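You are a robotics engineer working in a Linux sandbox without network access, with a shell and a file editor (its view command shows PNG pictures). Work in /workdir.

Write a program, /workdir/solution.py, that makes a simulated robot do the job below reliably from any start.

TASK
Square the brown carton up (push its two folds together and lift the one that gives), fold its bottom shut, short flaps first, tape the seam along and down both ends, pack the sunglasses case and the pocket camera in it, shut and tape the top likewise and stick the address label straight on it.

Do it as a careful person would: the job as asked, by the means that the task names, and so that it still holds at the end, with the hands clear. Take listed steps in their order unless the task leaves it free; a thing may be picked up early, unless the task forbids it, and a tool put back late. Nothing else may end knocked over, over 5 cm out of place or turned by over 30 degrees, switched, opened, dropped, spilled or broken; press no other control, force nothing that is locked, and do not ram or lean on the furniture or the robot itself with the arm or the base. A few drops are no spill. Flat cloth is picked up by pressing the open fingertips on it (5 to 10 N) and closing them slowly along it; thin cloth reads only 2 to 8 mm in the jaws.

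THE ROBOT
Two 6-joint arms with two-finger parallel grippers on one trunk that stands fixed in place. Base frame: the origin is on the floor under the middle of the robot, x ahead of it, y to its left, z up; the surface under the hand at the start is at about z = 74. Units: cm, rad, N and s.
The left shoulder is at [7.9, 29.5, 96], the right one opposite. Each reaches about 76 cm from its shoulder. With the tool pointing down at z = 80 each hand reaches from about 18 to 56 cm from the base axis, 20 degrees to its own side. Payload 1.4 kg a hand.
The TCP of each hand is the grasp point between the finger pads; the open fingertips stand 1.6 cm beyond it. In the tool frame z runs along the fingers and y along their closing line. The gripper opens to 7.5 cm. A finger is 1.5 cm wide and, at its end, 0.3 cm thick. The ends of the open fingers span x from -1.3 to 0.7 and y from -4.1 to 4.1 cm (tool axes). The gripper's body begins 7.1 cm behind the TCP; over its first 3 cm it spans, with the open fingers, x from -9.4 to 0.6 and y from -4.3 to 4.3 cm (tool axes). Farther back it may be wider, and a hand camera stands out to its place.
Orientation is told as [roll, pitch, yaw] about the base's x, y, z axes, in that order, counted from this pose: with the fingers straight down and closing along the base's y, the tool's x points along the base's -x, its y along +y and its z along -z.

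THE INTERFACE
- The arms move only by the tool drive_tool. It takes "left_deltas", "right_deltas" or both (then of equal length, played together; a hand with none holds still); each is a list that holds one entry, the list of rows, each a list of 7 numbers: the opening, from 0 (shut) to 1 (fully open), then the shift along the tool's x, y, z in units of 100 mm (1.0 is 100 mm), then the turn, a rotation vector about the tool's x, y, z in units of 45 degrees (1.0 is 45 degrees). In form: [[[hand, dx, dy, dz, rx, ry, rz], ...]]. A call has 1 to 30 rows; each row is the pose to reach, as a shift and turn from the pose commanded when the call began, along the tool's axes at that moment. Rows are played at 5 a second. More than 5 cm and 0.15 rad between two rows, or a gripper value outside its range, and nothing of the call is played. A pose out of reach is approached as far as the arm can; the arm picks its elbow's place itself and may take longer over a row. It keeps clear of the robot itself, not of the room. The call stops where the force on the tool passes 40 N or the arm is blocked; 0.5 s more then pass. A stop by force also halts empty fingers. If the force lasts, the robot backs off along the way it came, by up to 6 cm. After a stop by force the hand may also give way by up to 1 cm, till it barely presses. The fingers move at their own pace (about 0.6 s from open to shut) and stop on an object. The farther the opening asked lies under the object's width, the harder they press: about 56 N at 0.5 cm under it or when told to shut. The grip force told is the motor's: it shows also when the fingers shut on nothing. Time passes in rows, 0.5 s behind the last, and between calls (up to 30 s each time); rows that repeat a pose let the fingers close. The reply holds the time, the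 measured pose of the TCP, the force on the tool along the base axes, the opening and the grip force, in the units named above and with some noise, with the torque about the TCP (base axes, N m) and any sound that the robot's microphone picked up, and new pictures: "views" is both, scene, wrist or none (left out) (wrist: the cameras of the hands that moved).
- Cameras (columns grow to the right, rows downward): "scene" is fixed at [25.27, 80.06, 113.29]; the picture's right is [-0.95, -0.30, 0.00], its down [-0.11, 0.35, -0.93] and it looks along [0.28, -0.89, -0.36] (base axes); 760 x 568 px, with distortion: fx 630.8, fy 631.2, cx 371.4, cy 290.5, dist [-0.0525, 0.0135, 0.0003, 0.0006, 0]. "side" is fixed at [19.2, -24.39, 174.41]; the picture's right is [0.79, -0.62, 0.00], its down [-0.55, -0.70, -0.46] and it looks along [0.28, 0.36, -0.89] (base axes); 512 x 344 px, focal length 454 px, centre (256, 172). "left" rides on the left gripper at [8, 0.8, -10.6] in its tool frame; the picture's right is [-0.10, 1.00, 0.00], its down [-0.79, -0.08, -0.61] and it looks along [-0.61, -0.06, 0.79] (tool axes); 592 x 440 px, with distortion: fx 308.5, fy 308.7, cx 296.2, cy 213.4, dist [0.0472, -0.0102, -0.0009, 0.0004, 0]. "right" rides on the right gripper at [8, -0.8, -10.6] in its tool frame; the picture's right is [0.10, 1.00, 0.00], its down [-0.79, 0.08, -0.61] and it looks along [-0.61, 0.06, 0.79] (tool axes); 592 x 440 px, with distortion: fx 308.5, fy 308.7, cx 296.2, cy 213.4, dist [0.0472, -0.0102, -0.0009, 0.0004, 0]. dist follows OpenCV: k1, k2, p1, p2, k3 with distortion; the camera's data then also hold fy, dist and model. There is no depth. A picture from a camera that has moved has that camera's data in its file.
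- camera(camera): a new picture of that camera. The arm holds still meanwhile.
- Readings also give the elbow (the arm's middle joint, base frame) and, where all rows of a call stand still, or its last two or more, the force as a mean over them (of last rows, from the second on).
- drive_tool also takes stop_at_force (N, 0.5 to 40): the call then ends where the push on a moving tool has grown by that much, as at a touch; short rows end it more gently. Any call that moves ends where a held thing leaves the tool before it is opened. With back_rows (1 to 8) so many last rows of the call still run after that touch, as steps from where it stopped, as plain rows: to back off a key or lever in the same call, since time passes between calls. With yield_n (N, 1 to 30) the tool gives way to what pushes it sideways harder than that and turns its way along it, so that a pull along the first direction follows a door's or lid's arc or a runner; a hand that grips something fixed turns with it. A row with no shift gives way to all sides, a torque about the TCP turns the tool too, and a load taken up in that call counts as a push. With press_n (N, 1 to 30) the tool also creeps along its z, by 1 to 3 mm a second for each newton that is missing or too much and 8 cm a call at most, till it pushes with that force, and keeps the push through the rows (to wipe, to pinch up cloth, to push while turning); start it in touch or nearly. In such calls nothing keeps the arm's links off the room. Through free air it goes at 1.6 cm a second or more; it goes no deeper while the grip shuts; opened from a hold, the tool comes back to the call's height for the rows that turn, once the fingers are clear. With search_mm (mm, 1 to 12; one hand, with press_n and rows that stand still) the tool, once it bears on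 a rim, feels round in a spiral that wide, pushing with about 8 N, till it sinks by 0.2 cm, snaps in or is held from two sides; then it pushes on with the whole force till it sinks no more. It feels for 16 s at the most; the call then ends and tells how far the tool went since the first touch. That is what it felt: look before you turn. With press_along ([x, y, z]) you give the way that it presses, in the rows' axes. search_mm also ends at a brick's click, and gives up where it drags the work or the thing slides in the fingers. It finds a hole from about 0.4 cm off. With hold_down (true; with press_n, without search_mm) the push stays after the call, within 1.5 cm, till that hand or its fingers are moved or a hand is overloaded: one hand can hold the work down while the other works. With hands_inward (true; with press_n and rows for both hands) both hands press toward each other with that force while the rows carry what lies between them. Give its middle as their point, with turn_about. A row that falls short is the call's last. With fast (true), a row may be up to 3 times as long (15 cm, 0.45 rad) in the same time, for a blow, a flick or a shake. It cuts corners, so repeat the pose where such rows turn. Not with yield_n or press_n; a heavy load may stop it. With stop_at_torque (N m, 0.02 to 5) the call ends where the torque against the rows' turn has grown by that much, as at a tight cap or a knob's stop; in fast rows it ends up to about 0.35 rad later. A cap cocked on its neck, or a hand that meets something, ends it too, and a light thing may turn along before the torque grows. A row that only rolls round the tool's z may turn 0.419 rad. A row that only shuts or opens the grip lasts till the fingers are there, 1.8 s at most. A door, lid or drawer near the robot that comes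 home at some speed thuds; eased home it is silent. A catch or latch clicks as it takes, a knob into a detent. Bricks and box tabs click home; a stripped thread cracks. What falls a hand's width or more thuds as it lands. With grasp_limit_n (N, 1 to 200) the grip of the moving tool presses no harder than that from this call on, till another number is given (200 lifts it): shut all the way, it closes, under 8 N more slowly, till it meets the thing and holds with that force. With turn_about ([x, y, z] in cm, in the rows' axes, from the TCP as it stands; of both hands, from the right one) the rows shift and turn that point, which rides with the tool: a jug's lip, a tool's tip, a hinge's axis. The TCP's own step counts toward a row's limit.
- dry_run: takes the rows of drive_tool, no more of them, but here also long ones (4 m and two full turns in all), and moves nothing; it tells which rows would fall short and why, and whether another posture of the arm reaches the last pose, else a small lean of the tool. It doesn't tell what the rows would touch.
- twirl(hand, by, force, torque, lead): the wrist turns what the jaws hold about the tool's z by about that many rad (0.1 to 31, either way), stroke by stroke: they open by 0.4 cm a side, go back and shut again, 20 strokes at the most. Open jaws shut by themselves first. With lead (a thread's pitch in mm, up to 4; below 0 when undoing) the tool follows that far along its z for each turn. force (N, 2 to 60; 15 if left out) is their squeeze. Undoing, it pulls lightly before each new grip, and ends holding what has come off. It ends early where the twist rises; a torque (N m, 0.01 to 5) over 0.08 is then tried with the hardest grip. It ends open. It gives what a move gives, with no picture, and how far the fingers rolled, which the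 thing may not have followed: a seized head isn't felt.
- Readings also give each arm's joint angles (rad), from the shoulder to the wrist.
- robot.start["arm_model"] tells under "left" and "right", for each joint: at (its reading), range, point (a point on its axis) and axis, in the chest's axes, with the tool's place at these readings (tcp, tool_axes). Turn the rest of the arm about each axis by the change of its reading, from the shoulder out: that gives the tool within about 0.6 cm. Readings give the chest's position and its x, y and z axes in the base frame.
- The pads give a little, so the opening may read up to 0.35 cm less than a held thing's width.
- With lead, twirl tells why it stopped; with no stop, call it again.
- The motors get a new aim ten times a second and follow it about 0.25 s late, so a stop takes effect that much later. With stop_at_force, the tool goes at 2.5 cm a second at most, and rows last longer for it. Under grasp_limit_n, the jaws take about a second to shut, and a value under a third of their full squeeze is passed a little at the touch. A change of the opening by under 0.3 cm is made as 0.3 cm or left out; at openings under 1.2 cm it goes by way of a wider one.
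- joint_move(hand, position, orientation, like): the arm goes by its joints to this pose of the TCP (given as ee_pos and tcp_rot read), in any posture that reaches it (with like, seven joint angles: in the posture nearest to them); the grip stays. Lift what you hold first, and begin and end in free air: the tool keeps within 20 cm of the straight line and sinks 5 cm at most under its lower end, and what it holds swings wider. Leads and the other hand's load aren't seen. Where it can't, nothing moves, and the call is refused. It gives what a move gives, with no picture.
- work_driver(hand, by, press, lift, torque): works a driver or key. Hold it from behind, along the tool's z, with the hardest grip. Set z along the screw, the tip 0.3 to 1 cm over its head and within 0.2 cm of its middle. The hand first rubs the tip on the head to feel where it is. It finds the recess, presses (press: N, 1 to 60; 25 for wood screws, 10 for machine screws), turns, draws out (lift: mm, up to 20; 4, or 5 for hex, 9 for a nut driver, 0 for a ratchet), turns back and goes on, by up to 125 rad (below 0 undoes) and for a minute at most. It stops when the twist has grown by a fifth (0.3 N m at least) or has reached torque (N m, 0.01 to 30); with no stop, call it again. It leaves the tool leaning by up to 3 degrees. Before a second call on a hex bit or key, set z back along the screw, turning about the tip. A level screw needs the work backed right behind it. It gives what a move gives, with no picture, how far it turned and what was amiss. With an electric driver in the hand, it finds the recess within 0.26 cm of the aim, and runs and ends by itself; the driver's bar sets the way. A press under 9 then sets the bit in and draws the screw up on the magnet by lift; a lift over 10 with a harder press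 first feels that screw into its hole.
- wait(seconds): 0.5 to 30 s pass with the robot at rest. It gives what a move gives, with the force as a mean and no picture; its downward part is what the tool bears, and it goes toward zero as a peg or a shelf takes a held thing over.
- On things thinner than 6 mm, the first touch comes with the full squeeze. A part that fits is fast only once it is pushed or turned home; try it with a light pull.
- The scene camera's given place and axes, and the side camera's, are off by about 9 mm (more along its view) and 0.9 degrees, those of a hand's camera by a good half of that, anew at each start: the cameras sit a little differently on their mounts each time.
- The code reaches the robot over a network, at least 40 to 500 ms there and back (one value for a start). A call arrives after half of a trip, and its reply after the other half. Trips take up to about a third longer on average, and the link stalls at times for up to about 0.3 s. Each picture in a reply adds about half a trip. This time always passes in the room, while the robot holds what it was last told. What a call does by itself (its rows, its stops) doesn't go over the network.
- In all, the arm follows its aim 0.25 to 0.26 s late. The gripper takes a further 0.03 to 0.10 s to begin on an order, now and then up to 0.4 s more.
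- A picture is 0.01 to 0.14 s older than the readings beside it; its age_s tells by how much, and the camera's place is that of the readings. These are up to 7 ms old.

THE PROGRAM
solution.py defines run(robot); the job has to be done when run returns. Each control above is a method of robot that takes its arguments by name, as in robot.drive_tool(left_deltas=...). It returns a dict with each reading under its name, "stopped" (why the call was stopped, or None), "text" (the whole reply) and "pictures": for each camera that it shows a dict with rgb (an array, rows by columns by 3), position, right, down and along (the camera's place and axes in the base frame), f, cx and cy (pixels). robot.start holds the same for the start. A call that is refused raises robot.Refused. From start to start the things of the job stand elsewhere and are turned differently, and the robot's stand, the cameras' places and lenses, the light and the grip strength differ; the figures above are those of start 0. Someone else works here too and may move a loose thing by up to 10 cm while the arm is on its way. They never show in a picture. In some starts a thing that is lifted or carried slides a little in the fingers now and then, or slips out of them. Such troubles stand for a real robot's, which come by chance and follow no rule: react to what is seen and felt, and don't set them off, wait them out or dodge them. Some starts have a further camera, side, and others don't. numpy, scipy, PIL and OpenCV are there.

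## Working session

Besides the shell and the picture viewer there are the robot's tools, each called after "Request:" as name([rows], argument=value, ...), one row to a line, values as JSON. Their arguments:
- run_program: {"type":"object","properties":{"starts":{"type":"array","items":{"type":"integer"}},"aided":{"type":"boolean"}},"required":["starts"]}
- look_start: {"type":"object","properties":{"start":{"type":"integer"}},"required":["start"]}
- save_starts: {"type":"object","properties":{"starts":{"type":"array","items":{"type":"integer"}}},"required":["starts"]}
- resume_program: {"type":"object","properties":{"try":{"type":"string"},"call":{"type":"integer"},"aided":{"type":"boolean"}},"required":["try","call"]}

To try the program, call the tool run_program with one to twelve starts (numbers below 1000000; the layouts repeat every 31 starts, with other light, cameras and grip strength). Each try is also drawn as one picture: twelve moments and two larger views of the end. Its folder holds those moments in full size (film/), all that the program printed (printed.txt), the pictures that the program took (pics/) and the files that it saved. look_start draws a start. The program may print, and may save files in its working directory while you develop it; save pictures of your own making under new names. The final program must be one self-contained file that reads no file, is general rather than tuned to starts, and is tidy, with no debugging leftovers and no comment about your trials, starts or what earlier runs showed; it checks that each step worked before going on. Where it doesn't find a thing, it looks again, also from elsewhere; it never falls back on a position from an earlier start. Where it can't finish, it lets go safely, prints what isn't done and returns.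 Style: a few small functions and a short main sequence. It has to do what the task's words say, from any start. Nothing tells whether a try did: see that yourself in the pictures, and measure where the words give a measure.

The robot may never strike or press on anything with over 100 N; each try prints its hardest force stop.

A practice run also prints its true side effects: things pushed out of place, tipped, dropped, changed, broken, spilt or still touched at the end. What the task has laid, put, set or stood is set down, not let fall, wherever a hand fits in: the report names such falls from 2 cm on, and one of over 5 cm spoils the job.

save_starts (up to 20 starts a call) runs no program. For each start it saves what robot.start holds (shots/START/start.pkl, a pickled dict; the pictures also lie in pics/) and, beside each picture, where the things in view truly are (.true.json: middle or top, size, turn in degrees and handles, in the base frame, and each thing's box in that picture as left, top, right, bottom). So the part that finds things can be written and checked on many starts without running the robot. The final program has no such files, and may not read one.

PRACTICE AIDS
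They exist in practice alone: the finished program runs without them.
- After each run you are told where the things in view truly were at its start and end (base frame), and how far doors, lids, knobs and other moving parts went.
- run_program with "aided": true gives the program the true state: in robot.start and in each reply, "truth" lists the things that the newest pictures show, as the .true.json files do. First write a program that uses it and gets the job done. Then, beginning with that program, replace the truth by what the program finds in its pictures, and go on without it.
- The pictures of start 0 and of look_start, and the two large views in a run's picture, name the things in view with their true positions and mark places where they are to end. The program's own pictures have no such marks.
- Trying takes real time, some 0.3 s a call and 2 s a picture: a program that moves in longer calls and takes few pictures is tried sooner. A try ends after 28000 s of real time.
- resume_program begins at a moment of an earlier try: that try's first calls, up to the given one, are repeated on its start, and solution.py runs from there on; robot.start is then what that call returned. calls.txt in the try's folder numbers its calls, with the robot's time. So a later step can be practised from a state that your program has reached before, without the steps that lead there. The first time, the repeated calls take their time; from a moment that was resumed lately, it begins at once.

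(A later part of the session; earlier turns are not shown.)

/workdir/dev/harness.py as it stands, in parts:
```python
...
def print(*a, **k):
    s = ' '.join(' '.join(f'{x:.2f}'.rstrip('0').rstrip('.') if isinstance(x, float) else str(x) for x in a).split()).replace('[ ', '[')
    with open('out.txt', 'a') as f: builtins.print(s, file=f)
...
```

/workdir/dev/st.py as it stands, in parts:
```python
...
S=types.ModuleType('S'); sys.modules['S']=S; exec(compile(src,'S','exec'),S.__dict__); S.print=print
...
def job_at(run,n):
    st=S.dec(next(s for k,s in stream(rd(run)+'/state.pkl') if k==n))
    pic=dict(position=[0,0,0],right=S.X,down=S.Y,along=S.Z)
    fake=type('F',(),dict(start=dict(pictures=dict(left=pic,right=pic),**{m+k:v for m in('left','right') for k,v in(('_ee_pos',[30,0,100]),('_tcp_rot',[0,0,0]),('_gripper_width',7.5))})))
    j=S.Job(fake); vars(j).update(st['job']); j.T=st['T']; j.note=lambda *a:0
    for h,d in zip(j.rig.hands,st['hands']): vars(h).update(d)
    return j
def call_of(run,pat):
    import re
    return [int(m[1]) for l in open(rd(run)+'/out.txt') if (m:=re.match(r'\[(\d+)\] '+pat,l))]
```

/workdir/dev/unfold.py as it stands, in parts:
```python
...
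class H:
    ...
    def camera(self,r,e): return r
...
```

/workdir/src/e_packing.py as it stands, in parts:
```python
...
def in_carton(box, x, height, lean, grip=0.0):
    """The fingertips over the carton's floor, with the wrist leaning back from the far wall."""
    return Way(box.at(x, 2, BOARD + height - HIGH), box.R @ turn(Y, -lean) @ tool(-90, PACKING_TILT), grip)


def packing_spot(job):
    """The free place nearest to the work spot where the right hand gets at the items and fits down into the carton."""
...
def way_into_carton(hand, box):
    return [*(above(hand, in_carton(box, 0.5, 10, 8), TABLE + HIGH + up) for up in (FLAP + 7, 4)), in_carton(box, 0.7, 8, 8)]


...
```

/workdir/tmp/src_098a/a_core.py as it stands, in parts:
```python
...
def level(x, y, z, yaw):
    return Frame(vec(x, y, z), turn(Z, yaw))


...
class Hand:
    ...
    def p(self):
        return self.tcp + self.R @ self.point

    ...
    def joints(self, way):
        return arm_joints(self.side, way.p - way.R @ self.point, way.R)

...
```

View /workdir/tmp/ends_106.png

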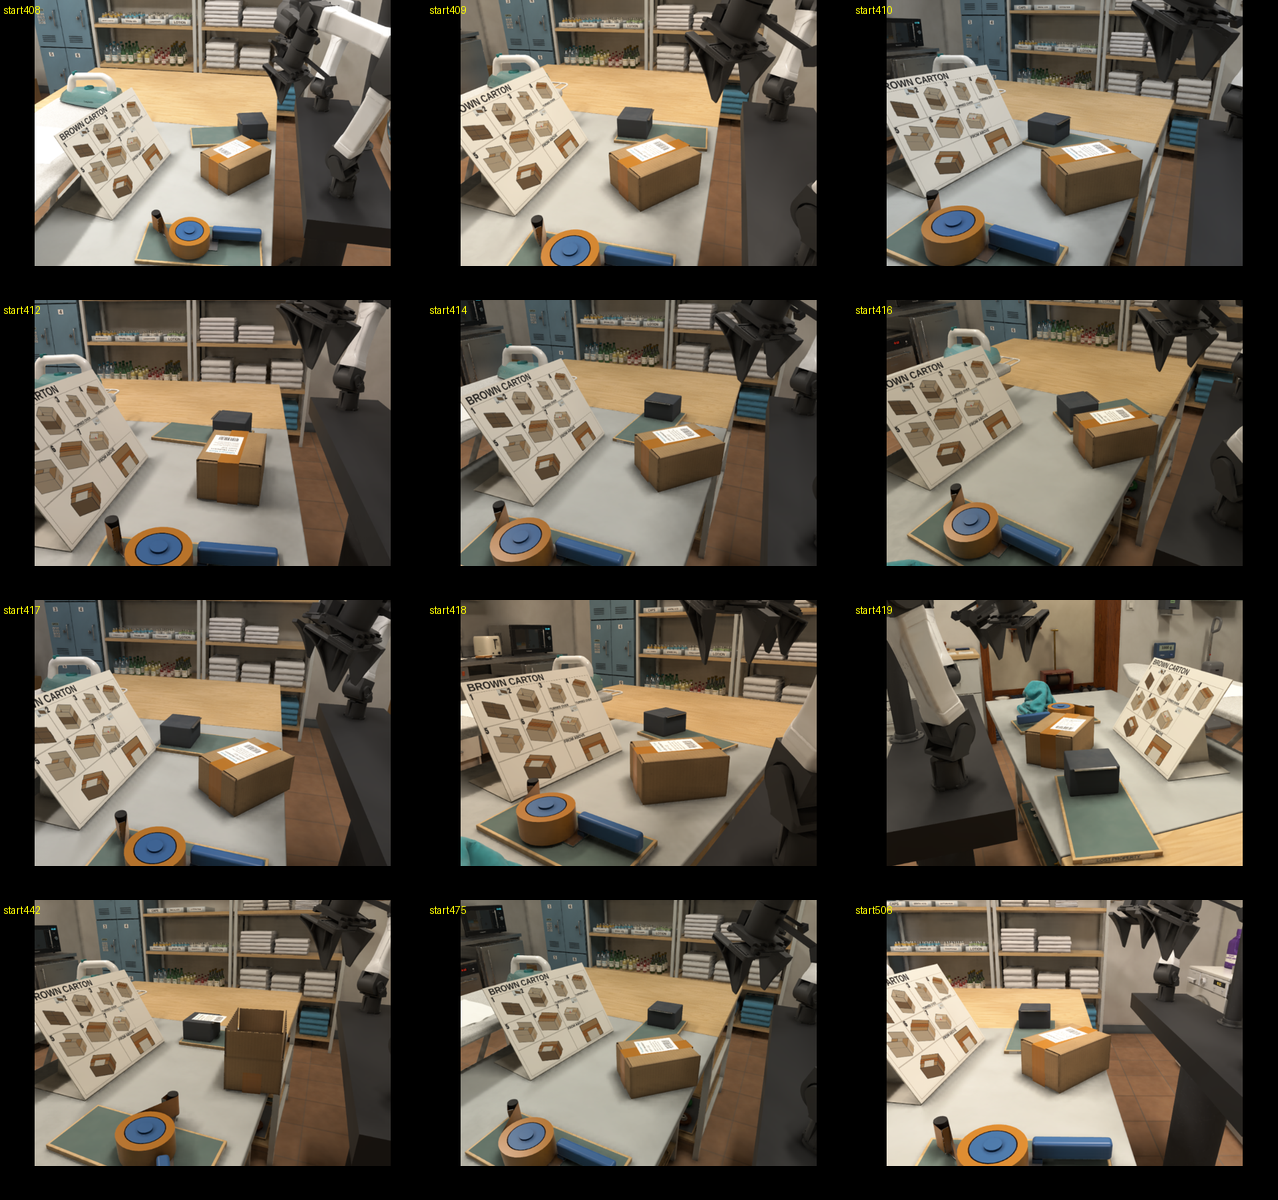

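View /workdir/tmp/unfold_106.png

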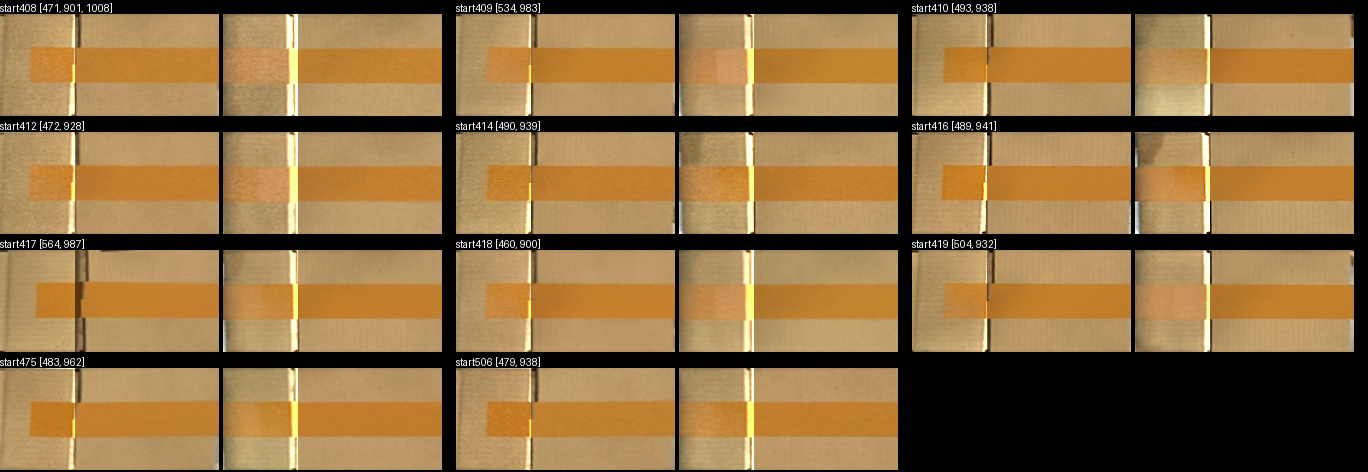

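```bash
cd /workdir; ls runs/106_start442/pics | grep png | tail -40 | tr '\n' ' '; dev/pm 106_start442 0.55 5 460-615; ls runs/106_start442/film
```

```text
349_left.png 362_left.png 366_left.png 367_right.png 370_left.png 374_left.png 386_right.png 416_right.png 470_left.png 471_right.png 475_right.png 479_left.png 480_right.png 493_left.png 494_right.png 510_left.png 511_right.png 524_left.png 525_right.png 538_left.png 539_right.png 542_right.png 546_right.png 571_left.png 572_right.png 582_left.png 583_right.png 586_right.png 590_right.png 612_left.png 613_right.png 627_left.png 628_right.png 642_left.png 643_right.png 658_left.png 659_right.png 673_left.png 674_right.png 677_right.png 23
00_0s.png
01_35s.png
02_63s.png
03_105s.png
04_155s.png
05_228s.png
06_286s.png
07_433s.png
08_632s.png
09_827s.png
10_920s.png
11_1032s.png
```

View /workdir/tmp/m.png

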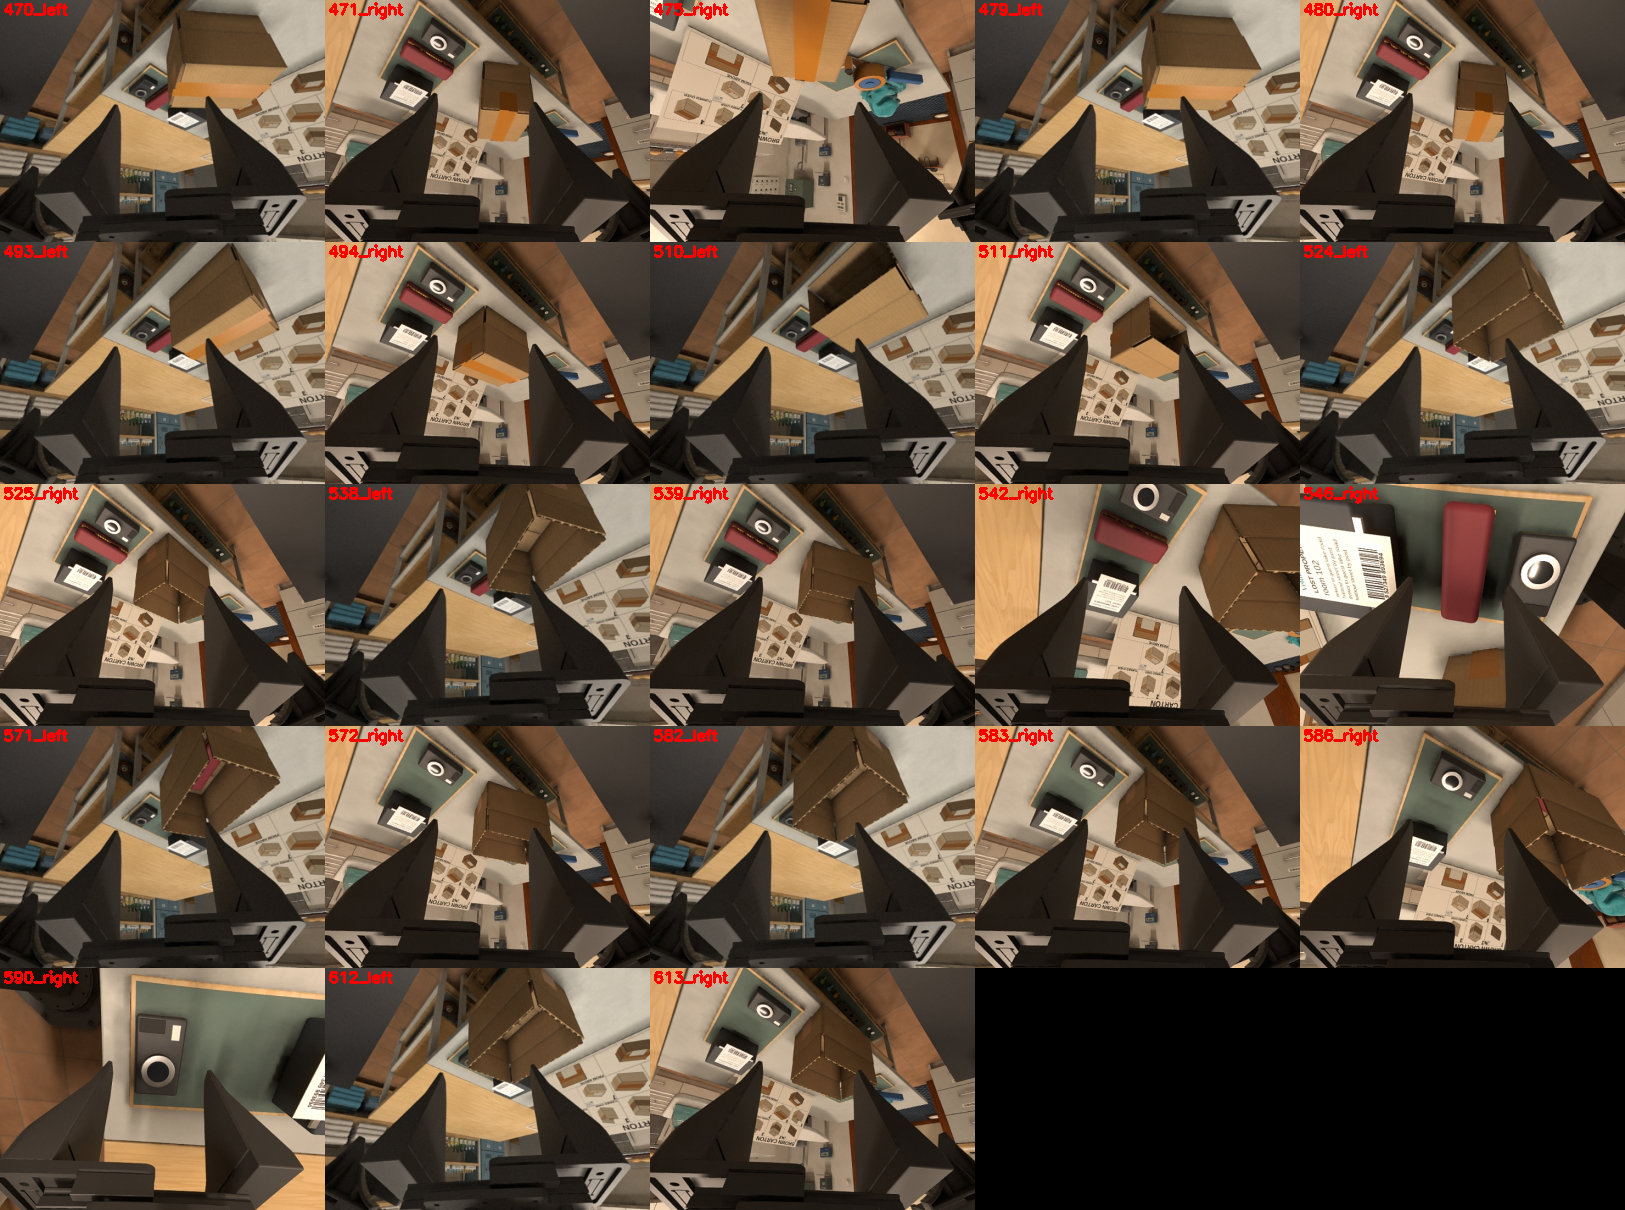

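```bash
cd /workdir; cat dev/st.py; cat dev/peek.py; grep -n "def joints" -A28 src/a_core.py; grep -n "def above" -A16 src/*.py | cut -d- -f3-; grep -n "def attempt" -A30 src/*.py | cut -d- -f3-; grep -n "def find_upright" -A22 src/b3_job.py; cat dev/mk; ls dev; cat dev/x9.py 2>/dev/null | head -30
```

```text
import sys,glob,pickle,numpy as np,cv2,subprocess,types
src=''.join(open(f).read() for f in sorted(glob.glob('/workdir/src/*.py')))+open('/workdir/dev/harness.py').read()
S=types.ModuleType('S'); sys.modules['S']=S; exec(compile(src,'S','exec'),S.__dict__); S.print=print
def stream(p):
    f=open(p,'rb')
    while True:
        try: yield pickle.load(f)
        except EOFError: return
def rd(run): return sorted(glob.glob(f'/workdir/runs/{run}*'))[-1]
def job_at(run,n):
    st=S.dec(next(s for k,s in stream(rd(run)+'/state.pkl') if k==n))
    pic=dict(position=[0,0,0],right=S.X,down=S.Y,along=S.Z)
    fake=type('F',(),dict(start=dict(pictures=dict(left=pic,right=pic),**{m+k:v for m in('left','right') for k,v in(('_ee_pos',[30,0,100]),('_tcp_rot',[0,0,0]),('_gripper_width',7.5))})))
    j=S.Job(fake); vars(j).update(st['job']); j.T=st['T']; j.note=lambda *a:0
    for h,d in zip(j.rig.hands,st['hands']): vars(h).update(d)
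    return j
def call_of(run,pat):
    import re
    return [int(m[1]) for l in open(rd(run)+'/out.txt') if (m:=re.match(r'\[(\d+)\] '+pat,l))]
def run(robot):
    print([l for l in robot.start["text"].split("\n") if "ee_pos" in l or "contact" in l or "joint an" in l or "stop" in l or "width" in l])
    for c in ("scene","left","right"):
        robot.camera(camera=c)
271:    def joints(self, way):
272-        return arm_joints(self.side, way.p - way.R @ self.point, way.R)
273-
274-    def balls(self, way):
275-        """Balls that fill the hand at a way, and the wrist's motor that stands out behind it."""
276-        balls = hand_beads(self.side, way.grip or 0.0)
277-        _, _, points, axes = arm_chain(self.side, self.joints(way)[0])
278-        return np.vstack([np.column_stack([(balls[:, :3] - self.point) @ way.R.T + way.p, balls[:, 3]]),
279-                          beads(points[4] + 3 * axes[4], points[4] + 7.6 * axes[4], 2.9, 3)])
280-
281-    def forearm(self, way):
282-        points = arm_chain(self.side, self.joints(way)[0])[2]
283-        return np.vstack([beads(points[2], points[3], 3.5, 8), beads(points[3], points[4], 3.5, 3)])
284-
285-    def ease(self, ways, blocks=()):
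286-        """1 if the ways are well in reach and clear of the blocks, under 0 if they are not at all."""
287-        return min(1.0, *(min(self.joints(w)[1] / 10, clearance(self.balls(w), [DECK, *blocks])) for w in ways))
288-
289-    def command(self, way):
290-        """The pose to ask for, so that the soft joints come to rest at the way and push as it says."""
291-        tcp, R, points, axes = arm_chain(self.side, self.joints(way)[0])
292-        torque = np.cross(axes, tcp + R @ self.point - points) @ way.push
293-        torque += np.cross(axes, tcp + R @ self.load_at - points) @ Z * self.load
294-        return self.bent(Frame(way.p - way.R @ self.point, way.R), torque / JOINT_STIFFNESS - self.errors[:6], self.bias - self.errors[6:9] - self.felt)
295-
296-    def between(self, a, b, share, by_joints):
297-        if by_joints:
298-            tcp, R = arm_chain(self.side, (1 - share) * self.joints(a)[0] + share * self.joints(b)[0])[:2]
299-            return Way(tcp + R @ self.point, R, b.grip)
src/c_steps.py:14:def above(hand, way, height):
    """A way raised to a height, and leaning out or in as far as the arm's reach needs there."""
    way = way.shifted(max(0, height - way.p[2]) * Z).pushing(ZERO)
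    axis = turn(Z, hand.joints(way)[0][0]) @ -Y
    options = [(way._replace(R=turn(axis, angle) @ way.R),) for angle in sorted(range(-40, 70, 5), key=abs)]
    return easiest(options, lambda raised: hand.ease([raised]))[0]


def withdraw(job, *hands, height=103):
    job.rig.move({hand: above(hand, hand.way, height) for hand in hands}, grasp_limit_n=FULL_GRIP)
    job.rig.travel({hand: rest_way(hand) for hand in job.rig.hands if hand in hands or hand.aside})
    for hand in job.rig.hands:
        hand.aside = False


def reach_over(job, plans):
    """Travel to ways over the work, a resting hand making room."""
src/c_steps.py:55:def attempt(job, step, *arguments):
    """Do a step. Where it goes wrong, get clear and begin it anew, with a new look."""
    for tries_left in range(5, -1, -1):
        try:
            return step(job, *arguments)
        except Trouble as trouble:
            print(f"{step.__name__}: {trouble}")
            job.note("TROUBLE")
            for _ in range(2):
                with contextlib.suppress(Trouble):
                    get_clear(job)
            if not tries_left:
                raise


def fold_way(hand, flat, x, lean, out, inset=0.0, higher=0.0):
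    """The jaws so far open that, with the outer fingertip on the table, the inner one is level with a fold's crease."""
    fold, height = (LONG / 2, 0.42) if hand.side > 0 else (-LONG / 2 - SHORT, 0.6 + higher)
    spread = height / (sind(lean) * cosd(out))
    p = flat.at(x, fold + hand.side * (spread / 2 * cosd(lean) - inset), height / 2 + 0.15)
    return Way(p, flat.R @ turn(Y, -out) @ turn(X, -hand.side * lean) @ DOWN, spread - 0.6)


def fold_path(angle):
    """How far the right fingertip has gone with its fold when the carton is open by an angle."""
    return 13.3 * vec(0, 1 - cosd(angle), max(0, sind(angle) - 0.035))


def fold_ways(job, flat, higher=0.0):
    """Places on the two folds for the hands, and how easily they get there, clear of what stands beside the carton."""
    def ease(hand, way):
176:    def find_upright(self):
177-        """Where the carton stands. A flap that plainly stands otherwise than expected is noted."""
178-        if self.carton_seen_at != self.rig.moves:
179-            self.carton, shape, views = self.find("carton", carton_parts, self.carton, self.rig.hands, shapes=[(0, *self.flaps)], slack=CARTON_SLACK)
180-            self.carton_seen_at = self.rig.moves
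181-            for k, others in enumerate([] if self.is_shut() else [(0, 28, 86)] * 2 + [(0, 52)] * 2):
182-                angles = (shape[k + 1], *others)
183-                scores = [sum(view.agreement(carton_parts(self.carton, *shape[:k + 1], angle, *shape[k + 2:]), ZERO[None])[0] for view in views) for angle in angles]
184-                if max(scores) > scores[0] + 7:
185-                    self.flaps[k] = angles[np.argmax(scores)]
186-                    self.note("FLAP", k, vec(*scores))
187-        return self.carton
188-
189-    def find_gun(self):
190-        self.gun = self.find("tape gun", gun_parts, self.gun, [self.rig.left], 0.75)[0]
191-        return self.gun
192-
193-    def over_tray(self, place):
194-        return (abs(self.tray.local(place.p)) < TRAY)[:2].all()
195-
196-    def resting_at(self, name, place):
197-        """An item at a place, on the tray or beside it."""
198-        floor = TRAY_TOP if self.over_tray(place) else TABLE
#!/usr/bin/env python3
# mk exp.py [run_prefix call]  -> solution.py (dev build)
import sys,glob,pickle,base64
s=''.join(open(f).read() for f in sorted(glob.glob('/workdir/src/*.py')))+open('/workdir/dev/harness.py').read()
def stream(run,name):
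    f=open(sorted(glob.glob(f'/workdir/runs/{run}*'))[-1]+'/'+name,'rb')
    while True:
        try: yield pickle.load(f)
        except EOFError: return
if len(sys.argv)>2:
    L=[(next(r['clock'] for k,r in stream(run,'replies.pkl') if k==int(n)),next(st for st in stream(run,'state.pkl') if st[0]==int(n))) for run,n in zip(sys.argv[2::2],sys.argv[3::2])]
    s=s.replace('RESUME = None','RESUME = '+repr(base64.b64encode(pickle.dumps(L)).decode()))
import os
s=s.replace('QUIET = ()','QUIET = '+repr(tuple(os.environ.get('Q','').split(',')))+'; UNTIL = '+os.environ.get('U','0'))
compile(s,'s','exec')
open('/workdir/solution.py','w').write(s+open('/workdir/dev/'+sys.argv[1]).read())
body.py
c1.py
c10.py
c2.py
c3.py
c4.py
c5.py
c6.py
c7.py
c8.py
c9.py
col.py
cr.py
dry
e1.py
e2.py
e3.py
e4.py
e5.py
e6.py
e7.py
e8.py
ed.py
ends.py
ends2.py
f1.py
f2.py
f3.py
f4.py
f5.py
f6.py
f7.py
final
fo
g1.py
g10.py
g11.py
g12.py
g13.py
g14.py
g15.py
g16.py
g2.py
g3.py
g4.py
g5.py
g6.py
g7.py
g8.py
g9.py
h1.py
h2.py
harness.py
k1.py
k2.py
k3.py
kin.py
labs.py
lay.py
lib0.py
m.py
mk
mock
mont.py
o
oldharness.py
out.txt
p.py
peek.py
pk
pm
r
reach.py
replay
rp
st.py
strip.py
sv
t1.py
t2.py
t3.py
t4.py
t5.py
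t6.py
t7.py
ti
tr
unfold.py
v.py
viz.py
x1.py
x10.py
x11.py
x2.py
x20.py
x21.py
x3.py
x4.py
x5.py
x6.py
x7.py
x8.py
x9.py
y1.py
STEPS = [(survey,), (square_up,), (stand_up, 'job.spot', 'FLAP'), (fold_short_flaps,), (lambda job: 0,), (fold_long_flaps,), (turn_gun,), (tape_seam,),
         (slide_carton, 'job.spot.moved(4, 2)'), (lay_on_side,), (stand_up, 'job.spot', '0.5'), (drag_to, 'packing_spot(job)'), (pack_case,), (pack_camera,), (drag_to, 'job.spot', '3'), (fold_short_flaps,),
         (lambda job: 0,), (fold_long_flaps,), (tape_seam,), (return_gun,), (make_way_for_label,), (place_label,), (press_label,)]
def experiment(job):
    while job.done < (UNTIL or len(STEPS)):
        f, *a = STEPS[job.done]; job.done += 1; a = [eval(x, globals(), dict(job=job)) for x in a]
        attempt(job, f, *a)
        job.note('== ' + f.__name__)
```

```bash
cd /workdir; sed -n 325,398p src/a_core.py; ls runs/106_start442; ls runs/103_start413 runs/104_start411
```

```text
        return self.move(self.way.jaws(grip), hold=2, **options)

    def holds(self, width, within):
        """Whether the jaws come to rest on something of this width."""
        before = np.inf
        while self.opening < before - 0.05:
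            before = self.opening
            self.rig.call("wait", seconds=0.5)
        return abs(self.opening - width) < within

    def back_off(self, by):
        """Stop pushing, without dragging along what the hand touches, and move away."""
        self.bias, here = ZERO, Way(self.p, self.way.R)
        self.move(here, here, here.shifted(by), step=2)


class Rig:
    """Both arms, moved along ways."""

    def __init__(self, robot):
        self.robot, self.heard, self.moves = robot, "", 0
        self.left, self.right = self.hands = Hand(self, "left", 1), Hand(self, "right", -1)

    def call(self, name, **arguments):
        try:
            reply = getattr(self.robot, name)(**arguments)
        except self.robot.Refused as refusal:
            raise Trouble(str(refusal)) from refusal
        self.heard += f" {reply.get('heard') or ''}"
        if "left_ee_pos" in reply:
            for hand in self.hands:
                hand.read(reply)
        return reply

    def has_heard(self, sound):
        """Whether there was such a sound since this was last asked."""
        heard, self.heard = self.heard, ""
        return sound in heard

    def move(self, plans, step=3.5, hold=0, steer=0.0, firmly=False, by_joints=False, **options):
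        """Play each hand's ways together. With steer, that share of the miss is made up for from then on."""
        plans = {hand: [ways] if isinstance(ways, Way) else ways for hand, ways in plans.items()}
        rows = {hand: [] for hand in plans}
        for k in range(max(map(len, plans.values()))):
            goals = {hand: ways[min(k, len(ways) - 1)] for hand, ways in plans.items()}
            goals = {hand: way.jaws(hand.way.grip) if way.grip is None else way for hand, way in goals.items()}
            count = max(hand.rows_needed(hand.way, goal, step, by_joints) for hand, goal in goals.items())
            for hand, goal in goals.items():
                rows[hand] += [hand.between(hand.way, goal, (i + 1) / count, by_joints) for i in range(count)]
                hand.way = goal
        went = self.play({hand: ways + ways[-1:] * hold for hand, ways in rows.items()}, options)
        for hand in plans:
            hand.bias = np.clip(hand.bias + steer * hand.miss(firmly), -3, 3)
        return went

    def play(self, rows, options):
        """Tells whether all rows were in reach."""
        rows = {hand: self.within_limits(hand, ways) for hand, ways in rows.items()}
        length, self.moves = max(map(len, rows.values())), self.moves + 1
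        for first in range(0, length, 30):
            parts = {hand: (poses + poses[-1:] * length)[first:min(first + 30, length)] for hand, poses in rows.items()}
            reply = self.call("drive_tool", **{hand.name + "_deltas": hand.send(part) for hand, part in parts.items()}, **options)
            fell_short = re.search(r"out of reach.*?row (\d+)", reply["text"])
            for hand, part in parts.items():
                if reply["stopped"] or fell_short:
                    hand.resync()
                if fell_short and not reply["stopped"]:
                    hand.sent = part[int(fell_short[1]) - 1][:2]
            expect(not reply["stopped"], reply["stopped"])
            if fell_short:
                return False
        return True

    @staticmethod
calls.txt
film
film.png
pics
printed.txt
solution.py
runs/103_start413:
calls.txt
film
film.png
pics
printed.txt
solution.py

runs/104_start411:
calls.txt
film
film.png
pics
printed.txt
solution.py
```

```bash
cd /workdir; cat > dev/z1.py <<'E'
from st import *
run='086_start132'
n=call_of(run,'== pack_case')[0]
j=job_at(run,n)
print(j.spot.p,j.spot.yaw,j.carton.p,j.carton.yaw)
h=j.rig.right
import time
t=time.time(); sp=S.packing_spot(j); print(sp.p,sp.yaw,time.time()-t)
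for x,y,yaw in [(j.carton.p[0],j.carton.p[1],j.carton.yaw)]+[(39.2,9.7,a) for a in (0,7,12,17,25,35)]+[(41,9.7,a) for a in (7,17,25)]:
    box=S.level(x,y,j.carton.p[2],yaw)
    ways=S.way_into_carton(h,box)+[S.in_carton(box,*w) for w in ((0.5, 1.5, 9), (0.5, 8, 8), (3.3, 1, 15), (5, 5.5, 18), (-1.2, 2.5, 6))]
    print(x,y,yaw,[round(h.joints(w)[1],1) for w in ways], np.round(h.joints(ways[0])[0],0), np.round(ways[0].p,1))
E
cd dev; OMP_NUM_THREADS=1 python3 z1.py; cd ..; grep -n "def arm_joints" -A32 src/a_core.py; grep -h "spot\|slid\|carton" runs/086_start132/out.txt | sed -n 1,60p | cut -c1-200 | tail -32
```

```text
[43.8  9.5 74. ] 0.0 [41.9 13.3 84.6] 25.171887464744664
[41.8 13.5 74. ] 25.000000000000004 0.024088144302368164
41.86825693539436 13.311073522471863 25.171887464744664 [np.float64(8.2), np.float64(8.2), np.float64(6.8), np.float64(8.2), np.float64(7.6), np.float64(9.1), np.float64(8.4), np.float64(7.7)] [  45.   42.   39.   72.   10. -110.] [41.5 15.3 98.1]
39.2 9.7 0 [np.float64(-18.2), np.float64(-18.2), np.float64(-18.1), np.float64(-18.3), np.float64(-18.2), np.float64(-16.0), np.float64(-14.6), np.float64(-19.6)] [  47.   34.   49.   77.    3. -136.] [39.7 11.7 98.1]
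39.2 9.7 7 [np.float64(-10.6), np.float64(-10.6), np.float64(-10.4), np.float64(-10.7), np.float64(-10.6), np.float64(-8.7), np.float64(-7.5), np.float64(-11.8)] [  46.   43.   32.   91.    5. -129.] [39.5 11.7 98.1]
39.2 9.7 12 [np.float64(-5.2), np.float64(-5.2), np.float64(-5.0), np.float64(-5.2), np.float64(-5.2), np.float64(-3.6), np.float64(-2.5), np.float64(-6.2)] [  45.   37.   44.   80.    7. -123.] [39.3 11.8 98.1]
39.2 9.7 17 [np.float64(0.2), np.float64(0.2), np.float64(0.3), np.float64(0.2), np.float64(0.2), np.float64(1.6), np.float64(2.5), np.float64(-0.6)] [  45.   32.   54.   71.    8. -118.] [39.1 11.8 98.1]
39.2 9.7 25 [np.float64(8.8), np.float64(8.8), np.float64(8.9), np.float64(8.8), np.float64(8.8), np.float64(9.7), np.float64(10.4), np.float64(8.3)] [  44.   41.   36.   86.   10. -109.] [38.8 11.7 98.1]
39.2 9.7 35 [np.float64(13.8), np.float64(14.0), np.float64(19.2), np.float64(19.5), np.float64(19.5), np.float64(19.9), np.float64(20.2), np.float64(19.3)] [ 43.  38.  42.  80.  12. -98.] [38.5 11.6 98.1]
41 9.7 7 [np.float64(-9.1), np.float64(-9.1), np.float64(-8.9), np.float64(-9.1), np.float64(-9.1), np.float64(-7.3), np.float64(-6.1), np.float64(-10.2)] [  44.   17.  108.   -9.    6. -127.] [41.3 11.7 98.1]
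41 9.7 17 [np.float64(1.7), np.float64(1.7), np.float64(1.8), np.float64(1.7), np.float64(1.7), np.float64(3.0), np.float64(3.8), np.float64(0.9)] [  43.   43.   34.   85.    8. -116.] [40.9 11.8 98.1]
41 9.7 25 [np.float64(10.3), np.float64(10.3), np.float64(10.4), np.float64(10.3), np.float64(10.3), np.float64(11.1), np.float64(11.7), np.float64(9.8)] [  43.   39.   42.   77.   10. -108.] [40.6 11.7 98.1]
159:def arm_joints(side, tcp, R):
160-    """Joint angles for a pose, and by about how many degrees it lies within the arm's range."""
161-    wrist = tcp + R @ WRIST - shoulder(side)
162-    swing = heading(wrist)
163-    M = turn(Z, -swing) @ R @ DOWN
164-    pitch, roll = heading((M[2, 2], M[0, 2])), heading((M[1, 1], M[1, 0]))
165-    lean = -np.degrees(np.arcsin(np.clip(M[1, 2], -1, 1)))
166-    out, up = norm(wrist[:2]) - 2 + WRIST_LINK * sind(pitch), wrist[2] + WRIST_LINK * cosd(pitch)
167-    span = np.hypot(out, up)
168-    elbow = np.degrees(np.arccos(np.clip((span ** 2 - UPPER_ARM ** 2 - FOREARM ** 2) / (2 * UPPER_ARM * FOREARM), -1, 1)))
169-    lift = heading((up, out)) - heading((UPPER_ARM + FOREARM * cosd(elbow), FOREARM * sind(elbow)))
170-    q = vec(swing, lift, elbow, pitch + 180 - lift - elbow, lean, roll)
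171-    return q, min((q - JOINT_LOW).min(), (JOINT_HIGH - q).min(), 4 * (UPPER_ARM + FOREARM - span))
172-
173-
174-def arm_chain(side, q):
175-    """The pose for joint angles, with a point on each joint's axis and the axes."""
176-    A = turn(Z, q[0])
177-    points = [shoulder(side), shoulder(side) + 2 * A[:, 0]]
178-    for length, slope in zip((UPPER_ARM, FOREARM, WRIST_LINK), np.cumsum(q[1:4])):
179-        points.append(points[-1] + length * A @ turn(Y, slope)[:, 2])
180-    B = A @ turn(Y, q[1:4].sum() - 180)
181-    C = B @ turn(X, q[4])
182-    R = C @ turn(Z, q[5]) @ DOWN
183-    axes = [Z, A[:, 1], A[:, 1], A[:, 1], B[:, 0], C[:, 2]]
184-    return points[-1] - R @ WRIST, R, np.array(points + points[-1:]), np.array(axes)
185-
186-
187-def beads(start, end, radius, count):
188-    return np.column_stack([np.linspace(start, end, count), np.full(count, radius)])
189-
190-
191-def hand_beads(side, opening):
[205] seen carton [43.2 11.2] 1 [-4. 86. 89. 10. -3.] q81 err[0.6 -0. ]1
[218] seen carton [44.9 11. ] -43 [-0. 89. 86. 0. -3.] q80 err[0.5 -0.1]0
[234] seen carton [44.4 11.5] -44 [2. 88. 86. 13. -2.] q75 err[0.3 -0.1]-0
[250] seen carton [43.7 11.8] -45 [0. 88. 86. 13. 13.] q81 err[0.3 -0.1]1
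[300] seen carton [45. 12.3] -49 [-0. 87. 86. 54. 50.] q80 err[0.5 -0.1]1
[328] seen carton [45. 12.3] -50 [-0. 87. 86. 54. 49.] q82 err[0.5 -0.1]0
[428] seen carton [45. 12.4] -50 [-0. 94. 90. 95. 94.] q79 err[0.5 -0.1]-0
[436] seen carton [45. 12.4] -50 [-0. 94. 90. 95. 94.] q82 err[0.5 -0.1]-0
[450] seen carton [47.9 11.8] 6 [-5. 90. 87. 89. 92.] q75 err[0.5 -0.2]3
[450] == slide_carton C[39.6,11.2,86.1]y-87t90 bbf=90 fbf=90 ftf=1 lbf=90 lw=87 rbf=90
[466] seen lying carton [47.4 12. ] 0 [94.] q73 err[-0.4 -1.1]1
[480] seen carton [43.8 9.7] -1 [3. 4. 5. 13. 4.] q67 err[0.6 -0.2]-0
[480] spot [-2. 4. 0.] 25 1.81 C[49.8,9.4,79.2]y-91t90 bbf=90 fbf=90 lbf=90 lw=87 rbf=90
[493] seen carton [41.9 13.3] 25 [2. 1. 4. 5. -1.] q82 err[0.5 -0.1]2
[525] seen carton [41.7 13.4] 25 [2. 2. 4. 5. -1.] q83 err[0.5 0.1]2
[529] slid [37.2, 11.3, 76.6]y116t0 R[40.3 15.1 79.8]e[0.1 -0.1 0.6] C[47.2,15.6,79.2]y-67t90 bbf=90 fbf=90 lbf=90 lw=87 rbf=90
[535] seen carton [41.3 13.2] 27 [-1. -2. 3. -0. -2.] q81 err[0. -0.2]4
[566] seen carton [42.4 13.2] 29 [2. 2. 5. 5. -2.] q81 err[0.5 -0. ]2
[579] seen carton [44.5 9.5] 0 [3. 4. 6. 14. 1.] q74 err[0.8 -0.3]0
[596] seen carton [44. 10.1] -4 [3. 37. 4. 12. 3.] q76 err[0.5 -0.2]-0
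[612] seen carton [45. 10.4] -4 [1. 37. 32. 15. -8.] q93 err[0.8 -0.2]1
[636] seen carton [44.9 10.7] -6 [2. 86. 92. 12. -5.] q72 err[0.7 0.2]-1
[649] seen carton [45.2 11.3] -41 [3. 93. 86. 6. -9.] q75 err[0.6 -0.4]0
[665] seen carton [44.8 11.5] -44 [3. 98. 86. 19. -8.] q72 err[0.4 -0.2]-1
[681] seen carton [44.3 11.7] -44 [2. 90. 86. 19. 10.] q68 err[0.2 -0.2]1
[732] seen carton [44.5 12.1] -47 [3. 92. 93. 71. 49.] q67 err[0.5 -0.1]-1
[738] seen carton [44.6 11.9] -45 [2. 87. 86. 61. 49.] q65 err[0.6 -0.2]1
[840] seen carton [44. 12.] -45 [4. 93. 98. 103. 103.] q59 err[0. -0.1]1
[843] seen carton [44.3 11.8] -44 [2. 94. 88. 101. 100.] q59 err[0.3 -0.3]2
[873] seen carton [44.1 12.1] -45 [4. 94. 98. 105. 110.] q64 err[0.1 -0.1]1
[880] seen carton [44.3 11.9] -45 [3. 94. 92. 108. 91.] q64 err[0.3 -0.2]1
[935] seen carton [44.5 11.9] -45 [3. 95. 86. 100. 96.] q69 err[0.5 -0.2]1
```

```bash
cd /workdir; cat > solution.py <<'E'
def run(robot):
    print(robot.start["text"])
    for c in ("scene",):
        robot.camera(camera=c)
E
```

```text
(no output)
```

Request:
resume_program(try="106_start442", call=569)

```text
start 442: the program ran to its end; ended at 935 s after 1 calls; force stops 0; side effects: none; picture: runs/107_start442/film.png
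truly, at the start (base frame, cm): brown carton middle [53.0, 26.6, 74.2], turned -109.0 degrees; sunglasses case middle [49.9, -12.2, 77.1], turned -88.0 degrees; brown carton inside top [48.8, 28.0, 81.3], turned -109.0 degrees; pocket camera middle [41.6, -12.4, 76.9], turned -88.0 degrees; address label middle [61.7, -11.8, 82.7], turned -88.0 degrees; brown carton back bottom flap middle [40.3, 16.1, 75.1], turned to 0.0 degrees (shut 90.0, open 0.0); brown carton right bottom flap middle [39.8, 13.1, 74.4], turned to -0.0 degrees (shut 90.0, open 0.0); brown carton front bottom flap middle [44.8, 29.3, 74.2], turned to 0.0 degrees (shut 90.0, open 0.0); brown carton left bottom flap middle [46.2, 32.1, 74.8], turned to 0.0 degrees (shut 90.0, open 0.0); brown carton back wall middle [48.5, 13.3, 75.1], turned to 178.0 degrees (shut 90.0, open 0.0); brown carton left wall middle [54.0, 29.4, 74.8], turned to 2.0 degrees (shut 90.0, open 0.0); brown carton back top flap middle [56.7, 10.5, 75.1], turned to 0.0 degrees (shut 90.0, open 0.0); brown carton right top flap middle [55.4, 7.8, 74.4], turned to -0.0 degrees (shut 90.0, open 0.0); brown carton front top flap middle [61.2, 23.8, 74.2], turned to 0.0 degrees (shut 90.0, open 0.0); brown carton left top flap middle [61.8, 26.8, 74.8], turned to 0.0 degrees (shut 90.0, open 0.0); blue tape gun middle [54.1, 47.2, 78.1], turned -1.0 degrees
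truly, at the end (base frame, cm): brown carton middle [46.3, 10.5, 79.2], turned -83.0 degrees; sunglasses case middle [35.4, 9.3, 76.6], turned 93.0 degrees; brown carton inside top [39.2, 9.7, 74.8], turned -83.0 degrees; pocket camera middle [42.7, -11.5, 76.9], turned -89.0 degrees; address label middle [61.7, -11.8, 82.7], turned -88.0 degrees; brown carton back top flap middle [32.0, 8.3, 87.9], turned to -1.5 degrees (shut 90.0, open 0.0); brown carton left top flap middle [38.0, 19.5, 87.5], turned to -0.0 degrees (shut 90.0, open 0.0); brown carton back wall middle [32.1, 8.3, 79.2], turned to 92.5 degrees (shut 90.0, open 0.0); brown carton front top flap middle [46.2, 10.5, 87.9], turned to 0.8 degrees (shut 90.0, open 0.0); brown carton right top flap middle [40.4, -0.8, 87.5], turned to -1.4 degrees (shut 90.0, open 0.0); brown carton left wall middle [38.0, 19.5, 79.2], turned to 87.5 degrees (shut 90.0, open 0.0); brown carton back bottom flap middle [35.7, 8.7, 74.2], turned to 90.2 degrees (shut 90.0, open 0.0); brown carton left bottom flap middle [38.6, 16.0, 74.6], turned to 89.9 degrees (shut 90.0, open 0.0); brown carton right wall middle [40.4, -0.7, 79.2], turned to 87.5 degrees (shut 90.0, open 0.0); brown carton front bottom flap middle [42.8, 10.1, 74.2], turned to 90.2 degrees (shut 90.0, open 0.0)
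truly, parts that move: brown carton back bottom flap turns from 90 (shut) to 0 (open) degrees: 0 at the start, -14.8 to 90.3 on the way, 90.2 at the end; brown carton right bottom flap turns from 90 (shut) to 0 (open) degrees: -0 at the start, -0 to 147.3 on the way, 89.9 at the end; brown carton front bottom flap turns from 90 (shut) to 0 (open) degrees: 0 at the start, -0.6 to 90.4 on the way, 90.2 at the end; brown carton left bottom flap turns from 90 (shut) to 0 (open) degrees: 0 at the start, 0 to 147.2 on the way, 89.9 at the end; brown carton back wall turns from 90 (shut) to 0 (open) degrees: 178 at the start, 45 to 178 on the way, 92.5 at the end; brown carton left wall turns from 90 (shut) to 0 (open) degrees: 2 at the start, 2 to 135 on the way, 87.5 at the end; brown carton back top flap turns from 90 (shut) to 0 (open) degrees: 0 at the start, -1.5 to 1.3 on the way, -1.5 at the end; brown carton right top flap turns from 90 (shut) to 0 (open) degrees: -0 at the start, -1.5 to -0 on the way, -1.4 at the end
clock: 935.2
left_ee_pos: [21.22, 16.75, 107.87]
left_tcp_rot: [-0.054, -0.333, -0.646]
left_contact_force: [0.6, 0.1, -0.1]
left_torque: [-0.04, -0.02, 0.02]
left_gripper_width: 7.43
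left_grip_force: 0.0
left_joint angles: [0.674, -0.319, 0.0, 1.682, 1.445, 1.527, 0.026]
left_elbow: [1.09, 33.9, 121.1]
right_ee_pos: [22.42, -18.73, 108.4]
right_tcp_rot: [-0.002, -0.386, 0.779]
right_contact_force: [0.6, 0.0, -0.8]
right_torque: [0.01, -0.03, -0.05]
right_gripper_width: 7.48
right_grip_force: 0.0
right_joint angles: [0.581, -0.363, 0.0, 1.693, 1.431, 1.499, -0.182]
right_elbow: [-0.2, -33.99, 120.71]
left joints allow a turn about the tool's z of: [2.269, -2.269]
right joints allow a turn about the tool's z of: [2.443, -2.094]
chest position: [-0.02, 0.01, 96.01]
chest axes: [[1.0, 0.0, 0.0], [0.0, 1.0, 0.0], [0.0, 0.0, 1.0]]
```

```bash
cd /workdir; cp tmp/solution_106.py solution.py
```

```text
(no output)
```

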